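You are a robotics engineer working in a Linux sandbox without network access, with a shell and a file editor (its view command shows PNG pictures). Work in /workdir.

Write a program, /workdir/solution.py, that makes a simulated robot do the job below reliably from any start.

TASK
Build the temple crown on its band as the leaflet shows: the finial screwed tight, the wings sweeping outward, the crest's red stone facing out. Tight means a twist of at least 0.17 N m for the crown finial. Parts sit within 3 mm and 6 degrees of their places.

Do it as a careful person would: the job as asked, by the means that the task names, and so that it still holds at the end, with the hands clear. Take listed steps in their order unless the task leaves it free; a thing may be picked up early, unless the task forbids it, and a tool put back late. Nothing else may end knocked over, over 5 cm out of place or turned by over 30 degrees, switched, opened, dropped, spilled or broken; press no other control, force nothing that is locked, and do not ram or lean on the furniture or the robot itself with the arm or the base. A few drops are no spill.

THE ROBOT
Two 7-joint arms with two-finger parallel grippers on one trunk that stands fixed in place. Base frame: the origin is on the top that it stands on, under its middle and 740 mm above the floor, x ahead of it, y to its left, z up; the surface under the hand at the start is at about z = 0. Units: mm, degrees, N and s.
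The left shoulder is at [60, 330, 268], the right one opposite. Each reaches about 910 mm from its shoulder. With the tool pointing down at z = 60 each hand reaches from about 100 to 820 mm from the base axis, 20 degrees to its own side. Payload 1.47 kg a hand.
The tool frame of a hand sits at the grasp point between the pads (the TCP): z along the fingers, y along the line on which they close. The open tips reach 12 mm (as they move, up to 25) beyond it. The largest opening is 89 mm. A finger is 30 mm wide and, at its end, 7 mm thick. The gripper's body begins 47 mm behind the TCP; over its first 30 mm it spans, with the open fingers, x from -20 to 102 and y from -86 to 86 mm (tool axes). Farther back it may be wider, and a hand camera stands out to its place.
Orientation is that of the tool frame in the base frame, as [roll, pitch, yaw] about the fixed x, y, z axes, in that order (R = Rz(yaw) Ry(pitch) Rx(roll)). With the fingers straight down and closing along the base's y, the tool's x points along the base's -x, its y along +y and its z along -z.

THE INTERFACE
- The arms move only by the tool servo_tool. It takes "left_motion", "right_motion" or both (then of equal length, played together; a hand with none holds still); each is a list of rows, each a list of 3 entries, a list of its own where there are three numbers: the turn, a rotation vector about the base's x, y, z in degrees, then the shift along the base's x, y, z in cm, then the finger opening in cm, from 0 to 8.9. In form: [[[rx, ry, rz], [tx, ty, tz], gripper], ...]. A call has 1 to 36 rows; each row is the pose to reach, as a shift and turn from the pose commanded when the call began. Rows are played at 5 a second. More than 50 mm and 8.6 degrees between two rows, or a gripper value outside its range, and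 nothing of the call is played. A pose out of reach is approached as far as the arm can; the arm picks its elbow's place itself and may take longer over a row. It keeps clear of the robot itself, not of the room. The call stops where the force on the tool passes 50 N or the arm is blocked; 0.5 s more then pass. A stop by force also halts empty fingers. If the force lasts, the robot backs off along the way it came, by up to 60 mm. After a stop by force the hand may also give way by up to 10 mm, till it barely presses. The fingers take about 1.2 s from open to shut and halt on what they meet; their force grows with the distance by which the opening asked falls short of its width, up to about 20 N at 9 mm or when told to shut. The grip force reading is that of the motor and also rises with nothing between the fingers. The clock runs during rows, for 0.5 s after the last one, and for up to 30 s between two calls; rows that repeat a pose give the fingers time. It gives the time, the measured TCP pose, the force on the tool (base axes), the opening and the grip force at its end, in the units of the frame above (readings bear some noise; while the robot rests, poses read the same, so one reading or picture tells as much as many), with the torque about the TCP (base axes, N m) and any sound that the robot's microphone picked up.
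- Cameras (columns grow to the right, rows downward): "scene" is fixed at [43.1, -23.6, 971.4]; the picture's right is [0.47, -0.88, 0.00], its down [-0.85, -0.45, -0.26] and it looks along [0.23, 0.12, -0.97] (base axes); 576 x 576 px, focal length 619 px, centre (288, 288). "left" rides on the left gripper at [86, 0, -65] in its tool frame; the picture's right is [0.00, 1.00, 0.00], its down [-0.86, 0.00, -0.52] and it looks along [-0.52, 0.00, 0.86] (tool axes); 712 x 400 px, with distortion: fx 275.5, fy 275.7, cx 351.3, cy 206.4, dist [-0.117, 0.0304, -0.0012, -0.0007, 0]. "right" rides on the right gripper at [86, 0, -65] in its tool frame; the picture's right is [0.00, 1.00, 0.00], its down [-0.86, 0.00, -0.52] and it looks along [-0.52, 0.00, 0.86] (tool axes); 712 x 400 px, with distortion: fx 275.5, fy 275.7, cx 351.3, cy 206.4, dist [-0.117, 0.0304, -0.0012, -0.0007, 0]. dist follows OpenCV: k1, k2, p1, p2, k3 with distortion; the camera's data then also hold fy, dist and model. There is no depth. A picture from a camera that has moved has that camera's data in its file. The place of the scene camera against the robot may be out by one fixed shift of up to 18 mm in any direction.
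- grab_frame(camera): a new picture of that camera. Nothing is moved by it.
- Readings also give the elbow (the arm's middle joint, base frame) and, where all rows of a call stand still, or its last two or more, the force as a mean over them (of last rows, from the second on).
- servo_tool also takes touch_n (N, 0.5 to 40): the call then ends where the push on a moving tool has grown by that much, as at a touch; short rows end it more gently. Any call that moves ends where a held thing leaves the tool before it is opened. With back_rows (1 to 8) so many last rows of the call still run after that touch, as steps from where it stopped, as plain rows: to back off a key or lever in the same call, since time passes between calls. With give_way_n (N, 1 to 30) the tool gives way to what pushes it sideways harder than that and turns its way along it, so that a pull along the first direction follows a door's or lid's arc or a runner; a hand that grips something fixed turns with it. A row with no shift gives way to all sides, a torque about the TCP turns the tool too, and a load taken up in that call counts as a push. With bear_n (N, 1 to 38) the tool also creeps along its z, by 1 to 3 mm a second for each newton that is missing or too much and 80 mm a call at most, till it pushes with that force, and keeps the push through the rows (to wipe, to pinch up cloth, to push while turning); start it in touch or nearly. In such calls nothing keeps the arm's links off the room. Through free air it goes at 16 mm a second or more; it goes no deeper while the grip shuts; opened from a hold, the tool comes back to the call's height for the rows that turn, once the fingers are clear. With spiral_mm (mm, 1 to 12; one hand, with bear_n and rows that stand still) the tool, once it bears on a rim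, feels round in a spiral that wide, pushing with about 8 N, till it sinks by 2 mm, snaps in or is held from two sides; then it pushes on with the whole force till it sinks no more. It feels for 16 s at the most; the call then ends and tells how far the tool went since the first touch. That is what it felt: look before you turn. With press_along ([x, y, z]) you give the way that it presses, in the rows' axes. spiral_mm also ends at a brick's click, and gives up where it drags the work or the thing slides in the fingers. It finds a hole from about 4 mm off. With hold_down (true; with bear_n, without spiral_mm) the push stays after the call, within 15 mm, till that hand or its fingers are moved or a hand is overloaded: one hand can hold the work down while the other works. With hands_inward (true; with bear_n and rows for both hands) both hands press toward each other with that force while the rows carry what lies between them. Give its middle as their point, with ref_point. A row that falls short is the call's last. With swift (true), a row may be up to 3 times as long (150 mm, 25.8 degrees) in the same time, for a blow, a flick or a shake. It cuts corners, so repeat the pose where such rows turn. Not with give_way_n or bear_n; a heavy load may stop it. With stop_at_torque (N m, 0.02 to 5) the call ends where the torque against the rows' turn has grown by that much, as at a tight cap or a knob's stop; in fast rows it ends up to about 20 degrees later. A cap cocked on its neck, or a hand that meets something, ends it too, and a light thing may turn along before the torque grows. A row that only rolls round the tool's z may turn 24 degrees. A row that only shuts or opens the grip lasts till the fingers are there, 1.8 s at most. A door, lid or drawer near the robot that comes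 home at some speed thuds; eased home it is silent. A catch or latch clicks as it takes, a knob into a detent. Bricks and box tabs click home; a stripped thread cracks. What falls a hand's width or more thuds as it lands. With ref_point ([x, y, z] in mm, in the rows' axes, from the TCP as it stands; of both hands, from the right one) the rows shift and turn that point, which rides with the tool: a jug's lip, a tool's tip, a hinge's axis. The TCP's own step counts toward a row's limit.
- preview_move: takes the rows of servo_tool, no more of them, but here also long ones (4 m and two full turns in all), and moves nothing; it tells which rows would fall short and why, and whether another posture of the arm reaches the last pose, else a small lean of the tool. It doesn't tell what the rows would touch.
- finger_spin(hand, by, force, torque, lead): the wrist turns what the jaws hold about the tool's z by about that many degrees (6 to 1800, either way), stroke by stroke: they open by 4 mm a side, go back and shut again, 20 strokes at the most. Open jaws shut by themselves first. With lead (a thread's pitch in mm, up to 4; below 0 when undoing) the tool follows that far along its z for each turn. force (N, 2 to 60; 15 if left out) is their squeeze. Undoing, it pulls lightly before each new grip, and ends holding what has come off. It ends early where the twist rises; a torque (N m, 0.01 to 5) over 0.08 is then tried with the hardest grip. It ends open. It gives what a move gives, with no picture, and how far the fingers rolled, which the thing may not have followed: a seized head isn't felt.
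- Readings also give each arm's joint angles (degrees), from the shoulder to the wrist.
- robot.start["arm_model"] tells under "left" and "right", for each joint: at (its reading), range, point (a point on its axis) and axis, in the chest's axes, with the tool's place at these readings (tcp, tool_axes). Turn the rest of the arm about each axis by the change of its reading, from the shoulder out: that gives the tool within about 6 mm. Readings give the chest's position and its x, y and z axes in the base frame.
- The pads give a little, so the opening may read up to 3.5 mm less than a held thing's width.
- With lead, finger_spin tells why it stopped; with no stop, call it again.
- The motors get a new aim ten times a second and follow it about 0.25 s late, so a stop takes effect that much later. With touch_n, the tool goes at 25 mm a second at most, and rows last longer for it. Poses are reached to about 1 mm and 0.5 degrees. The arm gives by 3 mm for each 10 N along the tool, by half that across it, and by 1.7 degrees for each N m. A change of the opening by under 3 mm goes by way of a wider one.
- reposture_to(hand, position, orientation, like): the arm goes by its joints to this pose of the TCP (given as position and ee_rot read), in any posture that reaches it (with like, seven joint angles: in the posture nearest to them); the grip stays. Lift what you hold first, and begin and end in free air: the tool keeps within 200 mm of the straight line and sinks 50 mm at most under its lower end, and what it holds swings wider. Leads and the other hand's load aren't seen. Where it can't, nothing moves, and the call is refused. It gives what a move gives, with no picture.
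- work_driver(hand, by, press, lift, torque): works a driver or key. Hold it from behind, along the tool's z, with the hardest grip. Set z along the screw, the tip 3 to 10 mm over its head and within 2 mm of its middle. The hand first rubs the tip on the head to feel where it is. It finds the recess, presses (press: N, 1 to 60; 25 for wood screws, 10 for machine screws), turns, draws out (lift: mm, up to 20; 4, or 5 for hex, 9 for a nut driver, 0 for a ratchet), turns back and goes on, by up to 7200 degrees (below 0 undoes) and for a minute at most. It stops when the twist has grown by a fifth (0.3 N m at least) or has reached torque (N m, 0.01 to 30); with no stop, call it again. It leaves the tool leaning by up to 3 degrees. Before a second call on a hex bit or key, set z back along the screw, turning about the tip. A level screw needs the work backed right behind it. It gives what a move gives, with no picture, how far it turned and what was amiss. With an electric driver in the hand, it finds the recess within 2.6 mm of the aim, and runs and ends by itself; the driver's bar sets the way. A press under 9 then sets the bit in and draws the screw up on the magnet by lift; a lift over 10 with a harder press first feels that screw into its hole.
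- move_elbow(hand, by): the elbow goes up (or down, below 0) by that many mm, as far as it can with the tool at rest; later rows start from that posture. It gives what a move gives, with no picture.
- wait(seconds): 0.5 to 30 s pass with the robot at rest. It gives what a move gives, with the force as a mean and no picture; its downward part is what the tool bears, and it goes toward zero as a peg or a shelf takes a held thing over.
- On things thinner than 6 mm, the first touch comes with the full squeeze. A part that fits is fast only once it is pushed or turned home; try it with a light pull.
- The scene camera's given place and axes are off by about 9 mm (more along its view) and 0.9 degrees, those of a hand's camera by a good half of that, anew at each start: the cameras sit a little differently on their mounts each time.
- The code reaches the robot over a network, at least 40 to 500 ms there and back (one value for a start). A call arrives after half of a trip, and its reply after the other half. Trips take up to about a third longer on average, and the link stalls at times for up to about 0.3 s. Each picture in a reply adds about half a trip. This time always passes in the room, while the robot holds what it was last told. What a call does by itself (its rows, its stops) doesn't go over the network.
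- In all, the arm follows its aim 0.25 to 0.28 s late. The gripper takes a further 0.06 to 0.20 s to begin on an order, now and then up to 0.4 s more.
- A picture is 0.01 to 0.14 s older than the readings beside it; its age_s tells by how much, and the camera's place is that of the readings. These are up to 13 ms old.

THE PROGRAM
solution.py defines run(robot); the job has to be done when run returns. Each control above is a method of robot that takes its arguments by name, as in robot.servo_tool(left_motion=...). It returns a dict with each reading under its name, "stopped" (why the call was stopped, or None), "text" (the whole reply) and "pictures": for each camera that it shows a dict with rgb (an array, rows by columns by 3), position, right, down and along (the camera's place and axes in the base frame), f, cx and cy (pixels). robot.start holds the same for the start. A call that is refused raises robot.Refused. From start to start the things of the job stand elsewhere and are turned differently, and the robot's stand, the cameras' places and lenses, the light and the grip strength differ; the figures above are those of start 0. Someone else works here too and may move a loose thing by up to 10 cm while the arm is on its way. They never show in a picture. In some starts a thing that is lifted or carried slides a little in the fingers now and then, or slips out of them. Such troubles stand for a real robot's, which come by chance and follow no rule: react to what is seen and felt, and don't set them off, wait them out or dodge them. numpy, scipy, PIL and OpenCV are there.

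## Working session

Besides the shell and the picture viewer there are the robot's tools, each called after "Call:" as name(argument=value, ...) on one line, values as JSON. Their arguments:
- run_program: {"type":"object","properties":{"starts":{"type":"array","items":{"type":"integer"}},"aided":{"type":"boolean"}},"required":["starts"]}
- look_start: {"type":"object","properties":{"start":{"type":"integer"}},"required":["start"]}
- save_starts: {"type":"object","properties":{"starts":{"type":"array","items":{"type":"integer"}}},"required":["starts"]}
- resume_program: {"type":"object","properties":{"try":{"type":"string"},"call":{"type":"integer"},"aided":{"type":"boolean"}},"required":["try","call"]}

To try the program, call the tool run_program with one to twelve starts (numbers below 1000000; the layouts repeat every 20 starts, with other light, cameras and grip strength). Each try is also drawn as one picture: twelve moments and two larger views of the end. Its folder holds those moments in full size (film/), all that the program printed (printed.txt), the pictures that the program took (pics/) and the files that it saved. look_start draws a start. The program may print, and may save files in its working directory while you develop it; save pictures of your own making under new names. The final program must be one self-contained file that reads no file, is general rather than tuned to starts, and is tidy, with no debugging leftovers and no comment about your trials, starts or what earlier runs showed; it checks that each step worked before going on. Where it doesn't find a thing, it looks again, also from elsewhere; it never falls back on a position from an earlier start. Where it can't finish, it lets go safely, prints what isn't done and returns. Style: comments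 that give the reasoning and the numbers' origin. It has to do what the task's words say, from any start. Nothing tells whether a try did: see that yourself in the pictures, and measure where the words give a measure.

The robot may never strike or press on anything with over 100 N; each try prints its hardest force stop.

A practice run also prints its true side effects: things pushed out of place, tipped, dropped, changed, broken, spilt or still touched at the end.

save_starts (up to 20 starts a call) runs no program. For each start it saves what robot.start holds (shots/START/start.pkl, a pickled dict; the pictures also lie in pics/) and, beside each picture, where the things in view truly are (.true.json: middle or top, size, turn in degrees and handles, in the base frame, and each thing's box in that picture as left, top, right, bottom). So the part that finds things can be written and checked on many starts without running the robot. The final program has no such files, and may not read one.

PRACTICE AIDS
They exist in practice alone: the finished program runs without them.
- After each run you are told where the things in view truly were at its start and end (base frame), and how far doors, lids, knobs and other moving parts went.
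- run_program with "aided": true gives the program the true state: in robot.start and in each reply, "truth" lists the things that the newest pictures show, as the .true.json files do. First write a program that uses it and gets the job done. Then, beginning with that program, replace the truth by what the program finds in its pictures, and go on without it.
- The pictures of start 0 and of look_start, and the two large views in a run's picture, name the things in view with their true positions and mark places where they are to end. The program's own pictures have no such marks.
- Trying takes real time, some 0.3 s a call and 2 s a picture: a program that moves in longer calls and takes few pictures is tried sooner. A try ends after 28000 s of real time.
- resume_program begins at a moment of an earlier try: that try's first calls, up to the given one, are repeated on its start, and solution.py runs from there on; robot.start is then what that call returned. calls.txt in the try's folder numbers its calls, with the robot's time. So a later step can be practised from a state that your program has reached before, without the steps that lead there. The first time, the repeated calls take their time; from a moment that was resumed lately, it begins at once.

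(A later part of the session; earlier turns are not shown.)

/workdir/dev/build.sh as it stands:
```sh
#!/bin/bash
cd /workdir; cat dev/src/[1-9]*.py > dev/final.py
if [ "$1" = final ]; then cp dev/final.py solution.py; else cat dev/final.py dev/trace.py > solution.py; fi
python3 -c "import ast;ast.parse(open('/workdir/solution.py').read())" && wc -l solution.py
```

```bash
cd /workdir; cat dev/src/50* dev/src/60*; cat dev/trace.py; cat dev/drop.sh; cat dev/hook.py
```

```text
# --------------------------------------------------------------------------- the board and the crown
# All sizes were measured from calibrated hand camera pictures. A part's frame is at its foot, z up.

BOARD_TOP, BOARD_HALF = 12, np.array([162, 322])  # with 2 mm to spare at the sides, as for the band's bed
BOARD = Shape("board", [rectangle(Z * BOARD_TOP, 149.9, 309.9, -BRIGHT, 10),
                        rectangle(Z * 11.2, 159.8, 319.7, BRIGHT, 10)], [])
FLOORS = [column(2000, -100, 0), Solid([*-BOARD_HALF, -100], [*BOARD_HALF, BOARD_TOP])]
# Room left for what stands round the board: the leaflet leans back behind it, a heaped basket is to its left
# and folded shirts are to its right.
SURROUNDINGS = [Solid([0, -900, -100], [400, 900, 400], frame=shifted(X * 170) @ turned(Y * 33)),
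                Solid([-170, 322, 0], [400, 900, 70]), Solid([-170, 335, 0], [400, 900, 160]),
                Solid([-170, -900, 0], [400, -325, 50])]
HOLDER = Solid([-15, -9, 0], [15, 9, 13])  # the wooden block that a plate stands in, in the plate's frame
HOLDER_FLOOR = 2  # above the felt

# The band's frame is level with the table, 12 mm under its bed. The crest's socket is toward -y.
ROD_TOP, SOCKET_TOP, SOCKET_FLOOR = 158, 60, 47
SOCKETS = [(0, 40, 12.4), (47.5, 0, 9.4), (-47.5, 0, 9.4), (0, -40, 9.4)]  # x, y, half the length
SOCKET_STONE = np.array([0, -46, 52])
BAND_RIMS = [rim(35.1, 64.9, BRIGHT), lenient(rim(75.1, 32.8, GREY)), wall([(2.6, 75), (2.6, 140)], EITHER)]
SOCKET_RIMS = [edges for x, y, half in SOCKETS
               for edges in (rectangle(np.array([x, y, SOCKET_TOP - 0.3]), half, 5.25, BRIGHT),
                             rectangle(np.array([x, y, SOCKET_TOP + 0.2]), half - 2.9, 2.35, -BRIGHT))]
BED, DRUM, ROD = column(77, BOARD_TOP, 33), column(35.5, 33, 65), column(3, 65, ROD_TOP)
SOCKET_BODIES = [Solid([x - half, y - 5.25, 44], [x + half, y + 5.25, SOCKET_TOP]) for x, y, half in SOCKETS]


class Grips:
    """Ways to hold a part that all find it equally wide: tool poses in its frame, each with a cost."""

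    def __init__(self, width, poses_and_costs, margin=13):
        self.width = width
        self.poses, self.costs = (np.array(values) for values in zip(*poses_and_costs))
        self.approach = min(width + 2 * margin, FULL_OPENING)  # the opening that goes down over it
        # The tower leaves a finger hardly any room behind a plate's face.
        self.release = min(width + (5 if width == PLATE else 9), FULL_OPENING)


class Part(Shape):
    """A shape that can be handled: a flat one, or else a turned one.

    Its `grips` are firm; its `pinches` use only a corner of the pads, for when it has fallen over.
    """

    def __init__(self, name, edges, solids, cores, grips, pinches, flat):
        super().__init__(name, edges, solids, cores)
        self.grips, self.pinches, self.flat = grips, pinches, flat
        self.spins = all_round(1 if flat else 24)  # the turns that leave it the same

    def in_holder(self, pose):
        """Nothing else keeps a plate upright on the board."""
        return self.flat and pose[2, 2] > 0.98 and pose[2, 3] < BOARD_TOP + 8

    def covers(self, pose):
        return [HOLDER.at(pose)] if self.in_holder(pose) else []

    def standing(self):
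        """The usual postures: in a holder, square to the board; else upright, astride the board's edge or upturned."""
        return all_round(4) if self.flat else [turned(-Y * tilt) for tilt in (0, 20, 180)]

    def lying(self):
        """The postures in which it lies flat. Only the wing has two outlines that way, and the fan is nearly round."""
        tilts = [X * 90] + [-X * 90] * (self is WING) if self.flat else [Y * 105]
        return [posture for tilt in tilts for posture in all_round(4 if self is FAN else 18, turned(tilt))]

    def tumbled(self):
        """All postures, in steps of about 20 degrees."""
        tilts = range(0, 91, 18) if self in (FAN, CREST) else range(0, 181, 20)  # their two sides have one outline
        leans = [lean for tilt in tilts
                 for lean in all_round(max(1, round(18 * np.sin(np.radians(tilt)))), turned(Y * tilt))]
        if not self.flat:
            return leans
        return [lean @ turn for lean in leans for turn in all_round(4 if self is FAN else 20, turned(X * 90))]


def grip_at(point, orientation, width, side, depth):
    """The tool pose that has the point `depth` behind the fingertips and `side` off the pads' middle."""
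    return shifted(point) @ orientation @ shifted([-side, 0, depth - fingertip(width)])


def round_part(name, edges, solids, cores, waist):
    """A turned part, held across its widest ring, `waist` above its foot."""
    width, grips = 2 * solids[0].half[0], []
    for tilt in (0, 15, -15, 30, -30, 40, -40, 50, -50, 60, -60):
        # The waist is as far inside both edges of the pad as leaves the pad's corner 2.5 mm above the foot.
        inset = (waist - 2.5) / (np.cos(np.radians(tilt)) + abs(np.sin(np.radians(tilt))))
        side = np.sign(tilt) * (inset - PAD)
        grips.append((grip_at(Z * waist, pointing(0, tilt), width, side, inset), abs(tilt) / 12))
    pinches = [(grip_at(Z * waist, pointing(0, tilt), width, side, depth), 24 / min(depth, PAD - abs(side)))
               for tilt in range(-170, 181, 10) for side in (-10, -5, 0, 5, 10) for depth in (5, 9)]
    return Part(name, edges, solids, cores, [Grips(width, grips)], [Grips(width, pinches, margin=7)], flat=False)


def tier(name, profile):
    """A bell with a hole for the rod; its profile is (radius, height) at foot, bulge, shoulder and top."""
    (base, _), (bulge, waist), _, (top, height) = profile
    edges = [rim(top, height, BRIGHT, side=(1, 0.4)), rim(3.2, height, -BRIGHT), wall(profile, EITHER),
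             rim(base, 0, BRIGHT, up=-1)[::2], rim(3.2, 0, -BRIGHT, up=-1)]
    solids = [column(bulge, 0, waist), column(bulge, waist, height, taper=bulge - top - 0.5)]
    return round_part(name, edges, solids, [column(top, 0, height)], waist)


def slab(left, right, bottom, top):
    return Solid([left, -PLATE / 2, bottom], [right, PLATE / 2, top])


def face_grips(points):
    """Pads on a plate's faces, over one of the points (x, z). Over the tab it is least apt to swivel."""
    return Grips(PLATE, [(grip_at([x, 0, z], pointing(heading, tilt), PLATE, side, 10),
                          np.hypot(2 * x, z - 30) / 20 + abs(side) / 10 + abs(tilt) / 30)
                         for (x, z), heading, tilt, side
                         in itertools.product(points, (0, 180), range(-60, 61, 10), (-7, 0, 7))])


def edge_grips(width, x, z):
    """Pads on a plate's edges, across the point (x, z)."""
    return Grips(width, [(grip_at([x, 0, z], pointing(heading, tilt), width, side, 10), abs(side) / 10 + abs(tilt) / 20)
                         for heading, tilt, side in itertools.product((90, -90), range(-70, 71, 10), (-7, 0, 7))])


def edge_pinches(width, x, z, skew):
    """The same on a line turned by the skew, with the pads' corners dipping only a little past the plate's middle."""
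    pinches = []
    for heading, tilt, dip in itertools.product((90, -90), (35, 50, 60, 75, 90), (1.2, 2.5, 5, 9)):
        # The plate's middle cuts a corner off the pad; the point goes half-way along that cut.
        along_tip = min(dip / np.cos(np.radians(tilt)), 2 * PAD)
        depth = (dip - along_tip / 2 * np.cos(np.radians(tilt))) / np.sin(np.radians(tilt))
        for sign in (1, -1):
            orientation = turned(Y * skew) @ pointing(heading, sign * tilt)
            pinches.append((grip_at([x, 0, z], orientation, width, sign * (PAD - along_tip / 2), depth),
                            20 / (1 + dip) + abs(skew) / 20))
    return Grips(width, pinches, margin=6)


def tab_corners(half):
    return [(-half, 14), (-half, 0), (half, 0), (half, 14)]


def plate(name, corners, tab, tone, solids, grips, chords):
    """A flat ornament on a 14 mm tab; `tab` is half its width.

    It can be pinched across the chords (length, middle x, middle z, skew), whose ends have nearly parallel edges.
    """
    edges = [lenient(cutout(tab_corners(tab) + corners + tab_corners(tab)[:1], tone))]
    return Part(name, edges, solids + [slab(-tab, tab, 0, 14)], [], grips,
                [edge_pinches(*chord) for chord in chords], flat=True)


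LARGE = tier("large tier", [(28.2, 0), (29.2, 13), (26.3, 24.4), (24, 31)])
MEDIUM = tier("medium tier", [(22, 0), (23, 12.4), (20.4, 20.8), (18, 27)])
SMALL = tier("small tier", [(15.8, 0), (16.6, 10.4), (13.9, 17.6), (11.6, 23)])
FINIAL_BODY = [column(12.2, 0, 13), column(7.1, 13, 29)]
FINIAL_PROFILE = [(0, 0), (12.2, 0), (12.2, 13), (7.1, 16.8), (10, 25), (7, 30), (3.2, 36), (0.6, 42)]
FINIAL = round_part("finial", [lenient(wall(FINIAL_PROFILE, GOLDEN))],
                    FINIAL_BODY + [column(10, 18, 30), column(5, 30, 42)], FINIAL_BODY, 9)
FAN = plate("fan", [(40.8 * np.sin(a), 53.1 - 40.8 * np.cos(a)) for a in np.radians(np.linspace(17, 343, 45))], 9,
            EITHER, [column(40.8, -PLATE / 2, PLATE / 2).at(shifted(Z * 53.1) @ turned(X * 90))],
            [edge_grips(81.6, 0, 53.1), face_grips([(-20, 74), (20, 74)])],
            [(81.6, 0, 53.1, skew) for skew in (0, 25, -25, 50, -50)])
FAN_TAB = Shape("tab", [cutout(tab_corners(9), EITHER)], FAN.solids[1:], FAN.solids[:1])
# A wing sweeps toward its +x.
WING = plate("wing", [(10, 14), (16, 23.2), (20.8, 42), (23, 64.5), (3, 56), (-9, 42), (-12, 27), (-8.8, 14)], 6,
             GOLDEN, [slab(-12, 17, 14, 28), slab(-11, 22, 28, 48), slab(-3, 23, 48, 57), slab(8, 23, 57, 64)],
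             [face_grips([(6, 40), (12, 48), (13, 54)])],
             [(28.6, 3.9, 33.8, 13), (31.3, 3.5, 32.6, 37), (70.7, 8.5, 32.3, -66)])
CREST_SIDE = [(9.8, 14), (16.8, 24), (19.2, 35.6), (14.4, 49.3)]
CREST = plate("crest", CREST_SIDE + [(0, 68.6)] + [(-x, z) for x, z in CREST_SIDE[::-1]], 6, GOLDEN,
              [slab(-19, 19, 14, 50), slab(-12, 12, 50, 59), slab(-5, 5, 59, 68)],
              [face_grips([(-11, 48), (-7, 53), (7, 53), (11, 48)]), edge_grips(38.4, 0, 35.6)],
              [(38.4, 0, 35.6, 0), (40.6, 1.2, 36.7, 39), (40.6, -1.2, 36.7, -39), (68.6, 0, 34.3, 90)])
CREST_STONE = np.array([0, -2.5, 37])

# The leaflet's steps, with each part's seat in the band's frame. The stone and the wings' tips point outward.
FLIP, FAN_SEAT = turned(Z * 180), shifted([0, 40, SOCKET_FLOOR])
STEPS = [(LARGE, shifted(Z * 66)), (MEDIUM, shifted(Z * 97)), (SMALL, shifted(Z * 124)), (FINIAL, shifted(Z * 147)),
         (FAN, FAN_SEAT), (WING, shifted([47.5, 0, SOCKET_FLOOR])),
         (WING, shifted([-47.5, 0, SOCKET_FLOOR]) @ FLIP), (CREST, shifted([0, -40, SOCKET_FLOOR]))]
THREAD_LENGTH, THREAD_PITCH = 6.5, 1.5  # the finial meets the thread this far above its seat


def band_shape(mounted, with_sockets=True):
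    """The band, partly hidden by the parts on it. Without its sockets and plates it looks the same all round."""
    solids = [DRUM, ROD] + SOCKET_BODIES * with_sockets + [solid.at(seat) for part, seat in mounted
                                                           for solid in part.solids if with_sockets or not part.flat]
    return Shape("band", BAND_RIMS + SOCKET_RIMS * with_sockets, solids, solids)


# --------------------------------------------------------------------------- finding things

# Of a thing's edges, 0.5 to 0.8 show on the thing itself; under 0.2 at any one wrong pose, and up to 0.4 at the
# best of many. The share that has to show where the thing is known to be, where it should be, and anywhere:
FAINT, FOUND, SURE = 0.27, 0.42, 0.5


def likeness(shape, poses, view, others):
    """For poses that differ by a small shift: how much of the shape's outline the picture shows there, 0 to 1."""
    middle = poses[len(poses) // 2]
    points, _, normals, tones = view.expects(shape, middle, others)
    if not len(points):
        return np.zeros(len(poses))
    some = slice(None, None, len(points) // 40 + 1)
    pixels = view.project(points[some] + (place(poses) - place(middle))[:, None])
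    across = 2 * view.grain(place(middle)) * normals[some]
    contrast = edge_strength(view.colours(pixels - across), view.colours(pixels + across), tones[some])[1]
    return firmness(contrast / 2).sum(axis=1) / max(len(points[some]), 20)


def best_views(views, point, others, count):
    """Views that show the point from about 200 mm away, and from directions that differ."""
    views = [view for view in views if view.shows(point[None], others)[0]]
    sights, chosen = np.array([place(view.camera) - point for view in views]).reshape(-1, 3), []
    faults = np.abs(np.log(np.linalg.norm(sights, axis=1) / 200))
    for _ in range(min(count, len(views))):
        best = np.argmin(faults)
        chosen.append(views[best])
        faults += np.exp(-angle_between(sights, sights[best]) / 20)
        faults[best] = np.inf
    return chosen


def search(shape, guesses, doubt, others=(), tries=3, axes=None):
    """The best fit of the shape from the likeliest guesses. A guess is an array of shifted poses with its views."""
    rivals = [(np.zeros(len(poses)), poses, views) for poses, views in guesses if views]
    for k in range(max([len(views) for _, views in guesses], default=0)):
        rivals = sorted([(scores + likeness(shape, poses, views[k % len(views)], others), poses, views)
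                         for scores, poses, views in rivals], key=lambda rival: -rival[0].max())
        if k:  # one picture may mislead; from the second on, the worse two thirds drop out with each
            rivals = rivals[:max(len(rivals) // 3, 3 * tries)]
    best = Thing(shape, np.eye(4))
    for scores, poses, views in rivals[:tries]:
        thing = Thing(shape, poses[np.argmax(scores)], doubt, axes)
        fit([thing], views, (4, 3, 2, 1.5), others=others)
        best = max(best, thing, key=lambda candidate: candidate.support)
    return best


def follow_tab(fan, views, others=()):
    """The fan's disc fits at any spin, so its tab is sought on its own, all round the disc.

    Turns the fan to suit, if it is far out. Returns whether it is clear where the tab is.
    """
    if FAN.in_holder(fan.pose):
        return True
    hub = fan.pose @ shifted(FAN.solids[0].middle)
    spins = [nudged(fan.pose, hub, np.r_[0, 0, 0, Y * spin]) for spin in range(0, 360, 3)]
    tab = search(FAN_TAB, [(pose[None], views) for pose in spins], (0.1, 0.1, 0.1, 0.1, 2, 0.1), others, axes=hub)
    if tab.support > SURE and apart(tab.pose, fan.pose)[1] > 6:
        fan.pose = tab.pose
    return tab.support > SURE


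def stone_side(pose, stone, beside, views, others):
    """Above 0 if a red stone is at that point of the -y side, below 0 if it is on the far side, 0 if unseen.

    Gold and silver both mirror the red felt, so the stone's redness is weighed against the metal `beside` mm away.
    """
    seen = []
    for side, frame in ((1, pose), (-1, pose @ FLIP)):
        points = moved(frame, stone + np.outer([0, -beside, beside], X))
        for view in views:
            facing = unit(place(view.camera) - points[0]) @ -frame[:3, 1]
            if facing > 0.25 and view.shows(points - frame[:3, 1] * 2, others).all():
                colours = view.colours(view.project(points))
                green = colours[:, 1] / (colours[:, 0] + 10)
                seen.append(side * (green[1:].min() - green[0] - 0.1) * facing)
    return sum(seen)



# ---- dev tracing
import pickle, builtins, time, traceback
np.set_printoptions(precision=1, suppress=True, linewidth=220)
_LOG = open("log.txt", "w"); _S = dict(truth={}, n=0, clock=0, views=[])
def log(*a): builtins.print("%3d %5.0f %4.0f" % (_S['n'], _S['clock'], time.process_time()), *a, file=_LOG, flush=True)
class _Cap(BaseException): pass
_T = collections.Counter()
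def print(*a):
    builtins.print(*a); log("PRINT", *a); _T[str(a)] += 1
    if _T[str(a)] >= (2 if 'no hand can' in str(a) else 3 if 'not to be seen' in str(a) else 9) or _S['n'] > 2600: raise _Cap()
_N = {'large tier': 'large crown tier', 'medium tier': 'medium crown tier', 'small tier': 'small crown tier', 'finial': 'crown finial', 'fan': 'round crown fan', 'wing': 'crown wing', 'crest': 'leaf crest', 'band': 'bedded crown band'}
def _desc(t):
    c = moved(t.pose, t.shape.middle if t.shape.name != 'band' else Z * 85)[0]; s = "%s %s tilt %.0f yaw %.0f sup %.2f" % (t.shape.name, c, angle_between(t.pose[:3, 2], Z), heading_of(t.pose[:3, 0]), t.support)
    tr = _S['truth'].get(_N.get(t.shape.name))
    if tr:
        q = min(tr, key=lambda q: np.linalg.norm(q['centre'] - c)); s += " | err %s true tilt %s yaw %s" % (c - q['centre'], q.get('tilt', 0), q['yaw'])
    return s
def _wrap(cls, name, after=None, before=None):
    f = getattr(cls, name)
    def g(self, *a, **k):
        if before: before(self, *a, **k)
        try: r = f(self, *a, **k)
        except Trouble as e:
            if not getattr(e, 'said', 0): e.said = 1; log("TROUBLE in", name, e)
            raise
        if after: after(self, r, *a, **k)
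        return r
    setattr(cls, name, g)
class _Robot:
    def __init__(s, r): s.r = r; s.start = r.start; s.Refused = r.Refused; s.note(r.start)
    def note(s, rep):
        T = {}
        for t in rep.get('truth') or []: T.setdefault(t['name'], []).append(t)
        _S['truth'].update(T); _S['clock'] = rep.get('clock', _S['clock'])
    def __getattr__(s, name):
        def f(**k):
            try: rep = getattr(s.r, name)(**k)
            except s.Refused as e: log('    REFUSED', name, str(e)[:200], {a: np.array(b) for a, b in k.items() if 'motion' not in a}); raise
            _S['n'] += 1; s.note(rep); tx = rep['text']
            opts = {a: b for a, b in k.items() if 'motion' not in a and a not in ('position', 'orientation', 'like', 'hand')}
            if name == 'preview_move':
                if 'short' in tx: log('    preview', tx[:200])
            elif name == 'reposture_to' and not rep['stopped']:
                d = np.array(rep[k['hand'] + '_joint angles']) - k['like']
                if np.abs(d[[1, 3, 5]]).max() > 12 or abs(d[6]) > 40: log('    POSTURE', k['hand'], np.array(k['like']).round(), 'got', rep[k['hand'] + '_joint angles'], np.array(k['position']))
            elif name not in ('grab_frame', 'move_elbow'):
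                h = k.get('hand') or ('left' if 'left_motion' in k else 'right')
                extra = [l.replace('the force on the tool changed by as much as was asked; the commanded pose is now the measured one', 'touch') for l in tx.splitlines() if not l.startswith(('left_', 'right_', 'clock', 'chest', 'truth')) and l.strip() and 'joints allow' not in l]
                if rep['stopped'] or name == 'finger_spin' or 'spiral_mm' in k or any(w in tx for w in ('reach', 'sound', 'heard', 'short')):
                    log("   ", name, h, opts, np.array(rep[h + '_position']), 'w', rep[h + '_width'], 'F', rep[h + '_contact_force'], '|', ' / '.join(extra)[:420])
            return rep
        return f
def _keep(arm, v):
    if v is not None and not hasattr(v, 'k'):
        v.k = len(_S['views']); _S['views'].append(dict({k: x for k, x in v.picture.items() if k != 'rgb'}, jpg=cv2.imencode('.png', v.picture['rgb'])[1], side=arm.side, tool=v.tool, width=arm.width, hiders=[(s.low, s.high, s.cylinder, s.frame) for s in v.hiders], n=_S['n'], truth=dict(_S['truth']), held=(arm.part.name, arm.held.copy(), arm.grips.width) if arm.part else None, other=(arm.partner.part.name, arm.partner.held.copy(), arm.partner.pose) if arm.partner.part else None))
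_wrap(Arm, 'look', _keep)
_wrap(Arm, 'look_at', lambda s, r, *a: not r and log('no view', s.side, a[:4]))
_wrap(Arm, 'travel', None)
_wrap(Arm, 'route', lambda s, r, goal, solids: len(r) != 1 and log('    route', len(r), s.side, place(s.pose), place(goal), s.reading('joint angles').round(), s.chain.solve(goal[None])[0][0].round()))
_wrap(Table, 'find_band', lambda s, r, v: log(_desc(s.band), 'board', place(s.board.pose), '%.2f' % s.board.support, [np.r_[place(a.mount_error), turn_of(a.mount_error)] for a in s.arms]))
_wrap(Table, 'find_parts', lambda s, r, v: [log('  found', _desc(t)) for t in s.loose], lambda s, v: log('find_parts views', [x.k for x in v]))
_wrap(Table, 'refit_band', lambda s, r, v, *a: log('  refit', r, [x.k for x in v], _desc(s.band)))
_wrap(Table, 'find_at_seat', lambda s, r, v, part, seat: log('  at seat', r and (_desc(r), 'off', place(inverse(s.band.pose @ seat) @ r.pose))))
def _plan(s, r, things, goals):
    part = things[0].shape
    if traceback.extract_stack(limit=3)[0].name == '<listcomp>' or things[0] not in s.table.loose: return
    if r is None: return log('PLAN none', part.name)
    sc, arm, t, spin, G, g = r; T = t.pose @ spin @ g
    log('PLAN', part.name, arm.side, '%.1f w%.0f' % (sc, G.width), 'grip', place(g), 'z', g[:3, 2].round(2).tolist(), 'x', g[:3, 0].round(2).tolist(), 'tool', place(T), 'heading %.0f' % heading_of(T[:3, 0]), arm.chain.solve(T[None])[0][0].round())
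_wrap(Builder, 'plan', _plan)
_wrap(Builder, 'plan_push', lambda s, r, t: log('PUSH', r[0].side, place(r[1]), r[1][:3, 2], r[2]))
_wrap(Builder, 'pick', lambda s, r, p: log('  picked w', p.arm.width, p.arm.reading('grasp_force'), 'view', len(_S['views']) - 1))
def _mh(s, r, arm, v):
    d = arm.held @ inverse(_S['held']); t = Thing(arm.part, arm.pose @ arm.held); t.support = _S['last'].support
    log('  held views', [x.k for x in v], 'w', arm.width, 'kept sup %.2f' % _S['fit'].support, 'foot moved', place(arm.held) - place(_S['held']), 'turn', turn_of(d), _desc(t))
_wrap(Builder, 'measure_hold', _mh, lambda s, arm, v: _S.update(held=arm.held.copy()))
_search = search
def search(*a, **k):
    r = _search(*a, **k)
    if a[0] is FAN_TAB: log('    tab %.2f' % r.support, r.exposed)
    else: _S['last'] = r
    return r
_fit = fit
def fit(things, views, *a, **k):
    _fit(things, views, *a, **k)
    if traceback.extract_stack(limit=2)[0].name == 'measure_hold': _S['fit'] = things[0]
    if traceback.extract_stack(limit=2)[0].name == 'pick': log('  hover', _desc(things[0]))
_wrap(Builder, 'insert', lambda s, r, arm, goal, depth: log('  inserted off', place(arm.pose @ arm.held) - place(goal), 'F', arm.reading('contact_force'), arm.reading('joint angles').round()))
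for _n in ('seat', 'show', 'let_go', 'clear_hands', 'tighten', 'put_down', 'detour', 'bring', 'check_seat', 'step', 'straighten', 'check_fan'): _wrap(Builder, _n)
_wrap(Table, 'changed_spots', lambda s, r, t: log('  changed spots', np.array(r)[:, :2].round().tolist() if r else []))
_wrap(Table, 'best_fit', lambda s, r, part, g, views, tries=6: tries > 6 and log('  tumbled', [x.k for x in views], _desc(r)))
_glance = Table.glance
def _g(s):
    v = _glance(s); _S.setdefault('scenes', []).append(dict({k: x for k, x in v.picture.items() if k != 'rgb'}, jpg=cv2.imencode('.png', v.picture['rgb'])[1], n=_S['n'], truth=dict(_S['truth']))); return v
Table.glance = _g
_run = run
def run(robot):
    _init = Builder.__init__
    def init(s, r): _init(s, r); _S['b'] = s
    Builder.__init__ = init
    try: _run(_Robot(robot))
    except _Cap: builtins.print('DEV CAP')
    except Exception as e: log(traceback.format_exc()); builtins.print("CRASH", repr(e))
    finally:
        b = _S['b']; pickle.dump(dict(views=_S['views'], scenes=_S.get('scenes'), mounts={a.side: a.mount_error for a in b.arms}, band=b.table.band and b.table.band.pose, board=b.table.board and b.table.board.pose), open('trace.pkl', 'wb')); log('END')
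#!/bin/bash
# usage: drop.sh "{'finial':1}" seed
cd /workdir; dev/build.sh >/dev/null; sed "s/@DROPS@/$1/; s/@SEED@/${2:-0}/" dev/hook.py >> solution.py; python3 -c "import ast;ast.parse(open('/workdir/solution.py').read())" && echo built

# ---- dev: forced drops
_DROPS = dict(@DROPS@)
_rng = None
_pick0 = Builder.pick
def _pick(s, plan):
    global _rng
    _pick0(s, plan); arm = plan.arm; name = arm.part.name
    _rng = _rng or np.random.default_rng(int(abs(arm.robot.start['left_position'][0] * 100 + arm.robot.start['right_position'][1] * 10)) + @SEED@)
    if _DROPS.get(name, 0) > 0:
        _DROPS[name] -= 1
        up = overhead(arm.pose[None], hand_points(arm.width))[0]; mode = _rng.choice(3, p=[.4, .4, .2])
        if mode == 0: arm.glide(between(arm.pose, up, _rng.uniform(.15, 1)), 45)
        else:
            goal = up.copy(); target = np.array([330, _rng.choice([-60, 60]), 0.]) if mode == 1 else place(s.table.band.pose) + _rng.uniform(-40, 40, 3)
            goal[:2, 3] += (target - place(up))[:2] * (_rng.uniform(.1, 1) if mode == 1 else 1)
            arm.glide(up, 45); arm.glide(goal, 45)
        log('FORCED DROP', name, mode, place(arm.pose)); arm.set_opening(arm.width + 8); arm.set_opening(0)
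        raise Trouble('forced drop of ' + name)
Builder.pick = _pick
```

```bash
cd /workdir; dev/build.sh final; grep -n "truth\|open(" solution.py | head
```

```text
1807 solution.py
```

Call:
run_program(starts=[100,101])

```text
start 100: the program ran to its end; ended at 1829 s after 1018 calls; force stops 0; side effects: none; picture: runs/039_start100/film.png
truly, at the start (base frame, mm): bedded crown band middle [300.0, 64.0, 85.0], turned 149.0 degrees; large crown tier middle [276.0, 313.0, 28.0], turned 8.0 degrees; medium crown tier middle [148.0, 207.0, 21.0], turned -132.0 degrees; small crown tier middle [109.0, -74.0, 12.0], turned -55.0 degrees; round crown fan middle [355.0, -150.0, 60.0], turned -90.0 degrees; leaf crest middle [195.0, -150.0, 48.0], turned -90.0 degrees; crown wing middle [275.0, -105.0, 46.0], turned -90.0 degrees; crown wing middle [275.0, -205.0, 46.0], turned -90.0 degrees; crown finial middle [423.0, 228.0, 33.0], turned 144.0 degrees; red work board middle [320.0, 50.0, 13.0], turned -90.0 degrees; blue work t-shirt middle [299.0, 491.0, 50.0]; crown leaflet middle [610.0, 56.0, 133.0], turned -89.0 degrees; washing basket middle [385.0, 494.0, 30.0], turned -90.0 degrees; yellow polishing cloth middle [541.0, 441.0, 20.0]; pink polishing cloth middle [539.0, 545.0, 27.0]
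truly, at the end (base frame, mm): bedded crown band middle [300.0, 64.0, 85.0], turned 149.0 degrees; large crown tier middle [300.0, 64.0, 81.0], turned 179.0 degrees; medium crown tier middle [300.0, 65.0, 110.0], turned 178.0 degrees; small crown tier middle [300.0, 64.0, 135.0], turned 103.0 degrees; round crown fan middle [280.0, 30.0, 94.0], turned 148.0 degrees; leaf crest middle [321.0, 98.0, 82.0], turned 149.0 degrees; crown wing middle [255.0, 92.0, 80.0], turned 149.0 degrees; crown wing middle [345.0, 37.0, 80.0], turned -31.0 degrees; crown finial middle [300.0, 64.0, 168.0], turned -22.0 degrees; washing basket middle [385.0, 494.0, 30.0], turned -90.0 degrees; folded blue t-shirt middle [346.0, -436.0, 29.0], turned -89.0 degrees
Trouble: the right arm was stopped on its way: stopped in row 5 (right hand): the held thing left the tool; the commanded pose is now the measured one
Trouble: the small tier had to be put down for a new grip
Trouble: the small tier had to be put down for a new grip
The crown is built.

start 101: the program ran to its end; ended at 1117 s after 672 calls; force stops 0; side effects: none; picture: runs/039_start101/film.png
truly, at the start (base frame, mm): bedded crown band middle [245.0, -37.0, 85.0], turned -80.0 degrees; large crown tier middle [164.0, 199.0, 28.0], turned -70.0 degrees; medium crown tier middle [451.0, -14.0, 26.0], turned -57.0 degrees; small crown tier middle [192.0, -179.0, 24.0], turned -120.0 degrees; round crown fan middle [355.0, -250.0, 60.0], turned -90.0 degrees; leaf crest middle [195.0, -250.0, 48.0], turned -90.0 degrees; crown wing middle [275.0, -205.0, 46.0], turned -90.0 degrees; crown wing middle [275.0, -305.0, 46.0], turned -90.0 degrees; crown finial middle [430.0, 226.0, 33.0],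 turned -70.0 degrees; crown leaflet middle [623.0, 41.0, 133.0], turned -90.0 degrees; yellow polishing cloth middle [541.0, 341.0, 20.0]; red work board middle [320.0, -50.0, 13.0], turned -90.0 degrees; folded blue t-shirt middle [346.0, -536.0, 29.0], turned -89.0 degrees; folded blue t-shirt middle [359.0, -534.0, 9.0], turned -91.0 degrees; washing basket middle [385.0, 394.0, 30.0], turned -90.0 degrees; blue work t-shirt middle [299.0, 391.0, 50.0]
truly, at the end (base frame, mm): bedded crown band middle [245.0, -37.0, 85.0], turned -80.0 degrees; large crown tier middle [245.0, -37.0, 81.0], turned -20.0 degrees; medium crown tier middle [246.0, -37.0, 110.0], turned -146.0 degrees; small crown tier middle [244.0, -37.0, 135.0], turned 24.0 degrees; round crown fan middle [285.0, -30.0, 94.0], turned -80.0 degrees; leaf crest middle [206.0, -44.0, 82.0], turned -81.0 degrees; crown wing middle [254.0, -89.0, 80.0], turned -80.0 degrees; crown finial middle [245.0, -37.0, 168.0], turned -134.0 degrees; folded blue t-shirt middle [346.0, -536.0, 29.0], turned -89.0 degrees; folded blue t-shirt middle [359.0, -534.0, 9.0], turned -91.0 degrees
truly, parts that move: red gift box inner wall turns from 90 (shut) to 0 (open) degrees: -0 at the start, -0 to -0 on the way, -0 at the end; red gift box left front ear turns from 90 (shut) to 0 (open) degrees: -0 at the start, -0 to -0 on the way, -0 at the end
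The crown is built.
```

View /workdir/runs/039_start101/film.png

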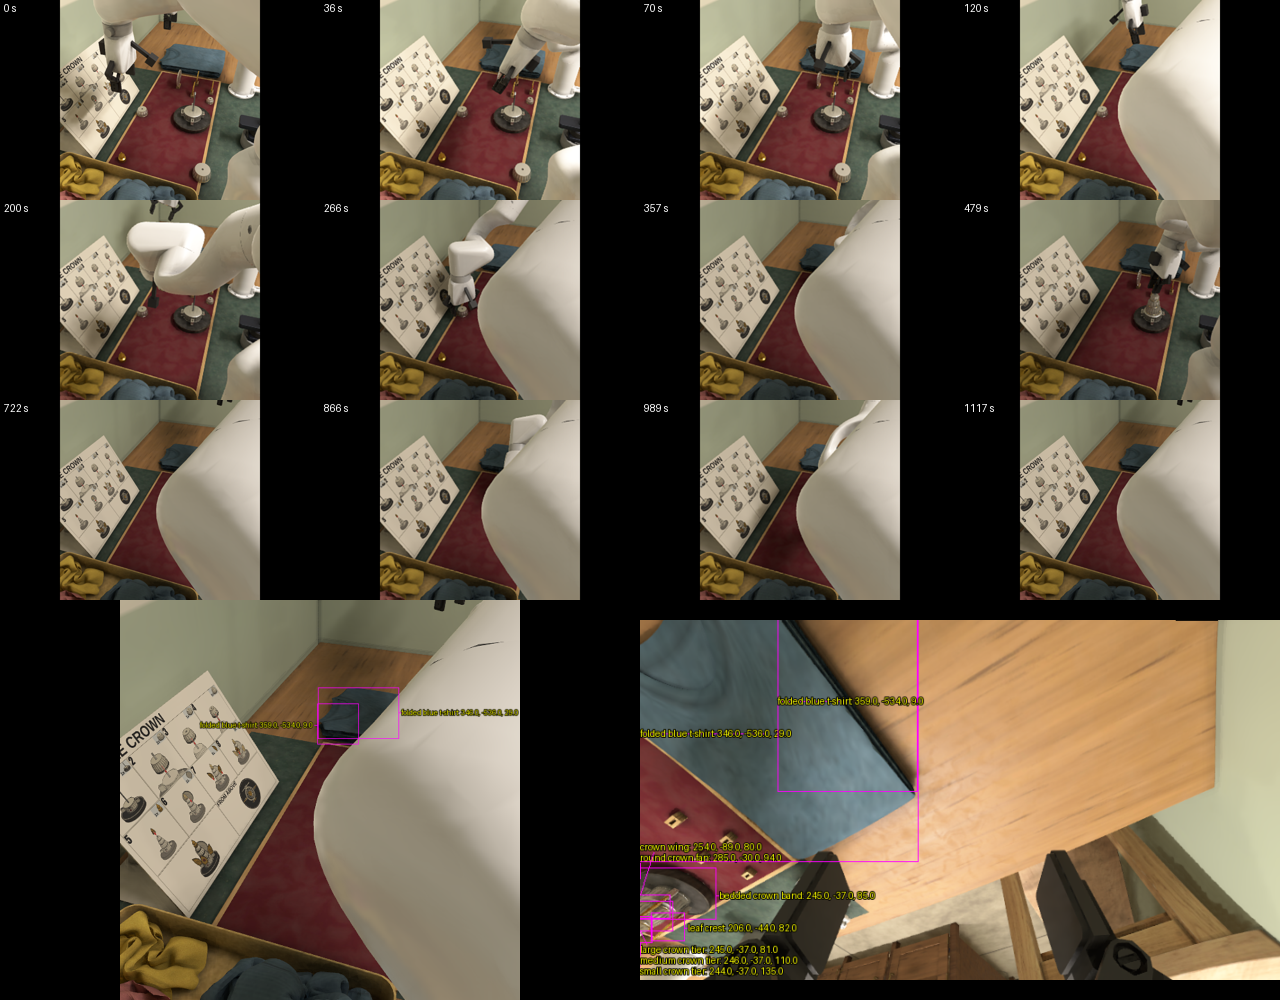

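```bash
cd /workdir; cat dev/mc2.py; cat dev/ld.py; cat dev/off.py | head -60; ls runs | tail -8; ls runs/039_start101 runs/038_start79
```

```text
exec(open('/workdir/dev/mc.py').read().split("res=collections")[0])
def scene(k,i):
    b=setup(k); tb=b.table
    for p,s in STEPS[:i+1]: th=[t for t in tb.loose if t.shape is p][0]; tb.loose.remove(th)
    tb.mounted=STEPS[:i]; tb.band.shape=band_shape(tb.mounted); return b,tb
def verdict(b,t,seat):
    tb=b.table; part=t.shape; tb.loose.append(t)
    if can_pick(b,t): return 'pick'
    try:
        arm,tool,way=b.plan_push(t); t2=Thing(part,shifted(way*55)@t.pose); tb.loose[-1]=t2
        return 'push+pick' if can_pick(b,t2) else 'push only'
    except Trouble: return 'STUCK'
if sys.argv[1]=='0':
    b,tb=scene(19,4); t=Thing(FAN,shifted([467,-299,14])@turned(Z*-104)@turned(X*90)@shifted(-FAN.middle)); print(t.middle,t.pose[:3,2]); print(verdict(b,t,FAN_SEAT))
    p=b.plan([t],tb.band.pose@FAN_SEAT@all_round(2)); print(p and (p.score,p.arm.side,(t.pose@p.grip).round(2)))
res=collections.defaultdict(collections.Counter); t0=time.time()
while time.time()-t0<240:
    k=rng.integers(20); i=rng.choice([0,2,3,4,4,5,7]); part,seat=STEPS[i]; b,tb=scene(k,i)
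    zone=rng.choice(['far','left','right','near','mat'])
    rel={'far':[rng.uniform(115,185),rng.uniform(-300,300)],'left':[rng.uniform(-150,150),rng.uniform(280,320)],'right':[rng.uniform(-150,150),rng.uniform(-325,-280)],'near':[rng.uniform(-200,-140),rng.uniform(-300,300)],'mat':[rng.uniform(-290,-200),rng.uniform(-300,300)]}[zone]
    spot=place(tb.board.pose)+[*rel,0]
    posture=turned(Z*rng.uniform(0,360))@(turned(X*90*rng.choice([-1,1])) if part.flat else turned(Y*rng.choice([0,112 if part is not FINIAL else 100,112 if part is not FINIAL else 100])))
    pose=posture@shifted(-part.middle); pose[:2,3]+=spot[:2]; P=moved(pose,part.edges[::3,:3])
    onb=(np.abs((P-place(tb.board.pose))[:,:2])<[160,320]).all(axis=1); mid=(np.abs(rel)<[155,315]).all()
    if not mid and onb.any(): continue
    pose[2,3]+=12*mid-P[:,2].min(); P=moved(pose,part.edges[::3,:3])
    if clearance(P[None],[HOLDER.at(p) for _,p in tb.holders]+tb.things()+MAST+[a.column for a in b.arms]+[Solid(BED.low,BED.high,True).at(raised(tb.band.pose,-10))])[0]<0 or P[:,0].max()>515 or np.abs((P-place(tb.board.pose))[:,1]).max()>335: continue
    t=Thing(part,pose); v=verdict(b,t,seat); res[zone][v]+=1
    if v in('STUCK','push only'): print(k,zone,part.name,np.round(rel),t.middle.round(),v,flush=True)
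print(dict(res))
exec(open('/workdir/dev/off.py').read().replace("for p in d['views']:\n","for k,p in enumerate(d['views']):\n        if k not in KS: V.append(None); continue\n"))
def views(run,ks):
    global KS; KS=list(ks); V,tb=trace(run); return [V[k] for k in KS],tb
def tumble(tb,part,spot,near): return tb.best_fit(part,tb.rested(part,part.tumbled(),tb.around(np.array([*spot,25.]),24)),near,60)
# offline helpers
import pickle,glob,time,sys
for f in sorted(glob.glob('/workdir/dev/src/[1-9]*.py')): exec(compile(open(f).read(),f,'exec'))
np.set_printoptions(precision=2,suppress=True,linewidth=200)
class FA:
    def __init__(s,side): s.side=side; s.mount_error=np.eye(4)
def mkview(p,a,tool,w): return View(p,a,tool,[s.at(tool) for s in PALM[:2]+finger_solids(w)])
def load(run):
    d=pickle.load(open(run+'/data.pkl','rb')); A={h:FA(h) for h in('left','right')}
    V=[mkview(p,A[p['side']],shifted(-p.get('bias',np.zeros(3)))@p['tool'],p['width']) for p in d['views']]
    T={}
    for t in d['truth']: T.setdefault(t['name'],[]).append(t)
    for n,t in d['start'].items():
        if len(T.get(n,[]))<len(t): T[n]=t
    return V,A,T
def draw(v,things,box=None,sc=3,reach=2,others=(),size=None):
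    im=cv2.resize(v.picture['rgb'],None,fx=sc,fy=sc,interpolation=cv2.INTER_CUBIC)
    for t in things:
        P,r,o,f=match_edges(t,v,reach,others)
        for u,oo,ff in zip(v.project(P),o,f):
            c=(0,255,0) if ff>.3 and abs(oo)<.7 else (255,255,0) if ff>.3 else (0,128,255)
            cv2.circle(im,tuple(((u+.5)*sc*16-8).astype(int)),14,c,-1,cv2.LINE_AA,4)
    if box is not None:
        c,half=box; u=v.project(np.array(c,float)); d=np.linalg.norm(c-place(v.camera)); h=int(half*275/d*sc)
        im=cv2.getRectSubPix(im,(2*h,2*h),tuple(((u+.5)*sc).astype(float)))
        im=cv2.resize(im,(size or 400,)*2,interpolation=cv2.INTER_AREA if 2*h>(size or 400) else cv2.INTER_CUBIC)
    return im[::-1,::-1]
def save(n,ims,cols):
    ims=list(ims)
    while len(ims)%cols: ims.append(ims[0]*0)
    cv2.imwrite(f'/workdir/view/{n}.png',np.vstack([np.hstack(ims[i:i+cols]) for i in range(0,len(ims),cols)])[:,:,::-1])
RUNS=[r for r in sorted(glob.glob('/workdir/runs/01[01]_start*')) if not r.endswith('t5')]
def cal(a): return np.r_[place(a.mount_error),turn_of(a.mount_error)]

def calibrated(run):
    V,A,T=load(run); t=T['bedded crown band'][0]; b=T['red work board'][0]
    band=Thing(BAND,shifted([*t['centre'][:2],0])@turned(Z*t['yaw']),(3,3,0,0,0,3)); board=Thing(BOARD,shifted([*b['centre'][:2],0]),(3,3,0,0,0,1))
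    fit([band,board],V,(12,8,5,3,2,1.5,1.5),list(A.values())); return V,A,T,band,board
def old(run,name,A):
    p=pickle.load(open(f'/workdir/runs/{run}/{name}.pkl','rb'))
    if 'tools' in p:
        Ts={}
        for h,(t,R) in p['tools'].items(): M=shifted(t); M[:3,:3]=R; Ts[h]=M
        h=min(Ts,key=lambda h:np.linalg.norm(place(Ts[h]@CAMERA_MOUNT)-p['position'])); v=mkview(p,A[h],Ts[h],p['widths'][h]); v.tools=Ts; return v
    C=shifted(p['position']); C[:3,:3]=Rotation.from_matrix(np.array([p['right'],p['down'],p['along']]).T).as_matrix()
    return lambda h: mkview(p,A[h],C@inverse(CAMERA_MOUNT),89)
def rect(v,o,ex,ey,w,h,res):
    u,vv=np.meshgrid(np.arange(-w/2,w/2,1/res),np.arange(h/2,-h/2,-1/res))
    uv=v.project(np.array(o)+u[...,None]*np.array(ex)+vv[...,None]*np.array(ey)).astype('f4')
    return cv2.remap(v.picture['rgb'],uv[...,0],uv[...,1],cv2.INTER_CUBIC)
def gridim(im,w,h,res,step=10):
    im=im.copy()
    for u in np.arange(-(w//2//step)*step,w/2,step):
        for v in np.arange(-(h//2//step)*step,h/2,step):
            cv2.drawMarker(im,(int(round((u+w/2)*res)),int(round((h/2-v)*res))),(0,255,255) if u and v else (0,255,0),cv2.MARKER_CROSS,5)
    return im

def cal13():
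    D={}; C=pickle.load(open('/workdir/dev/cal13.pkl','rb'))
    for r in C:
036_start58
036_start59
037_start59
038_start47
038_start53
038_start79
039_start100
039_start101
runs/038_start79:
calls.txt
film
film.png
log.txt
pics
printed.txt
solution.py
trace.pkl

runs/039_start101:
calls.txt
film
film.png
pics
printed.txt
solution.py
```

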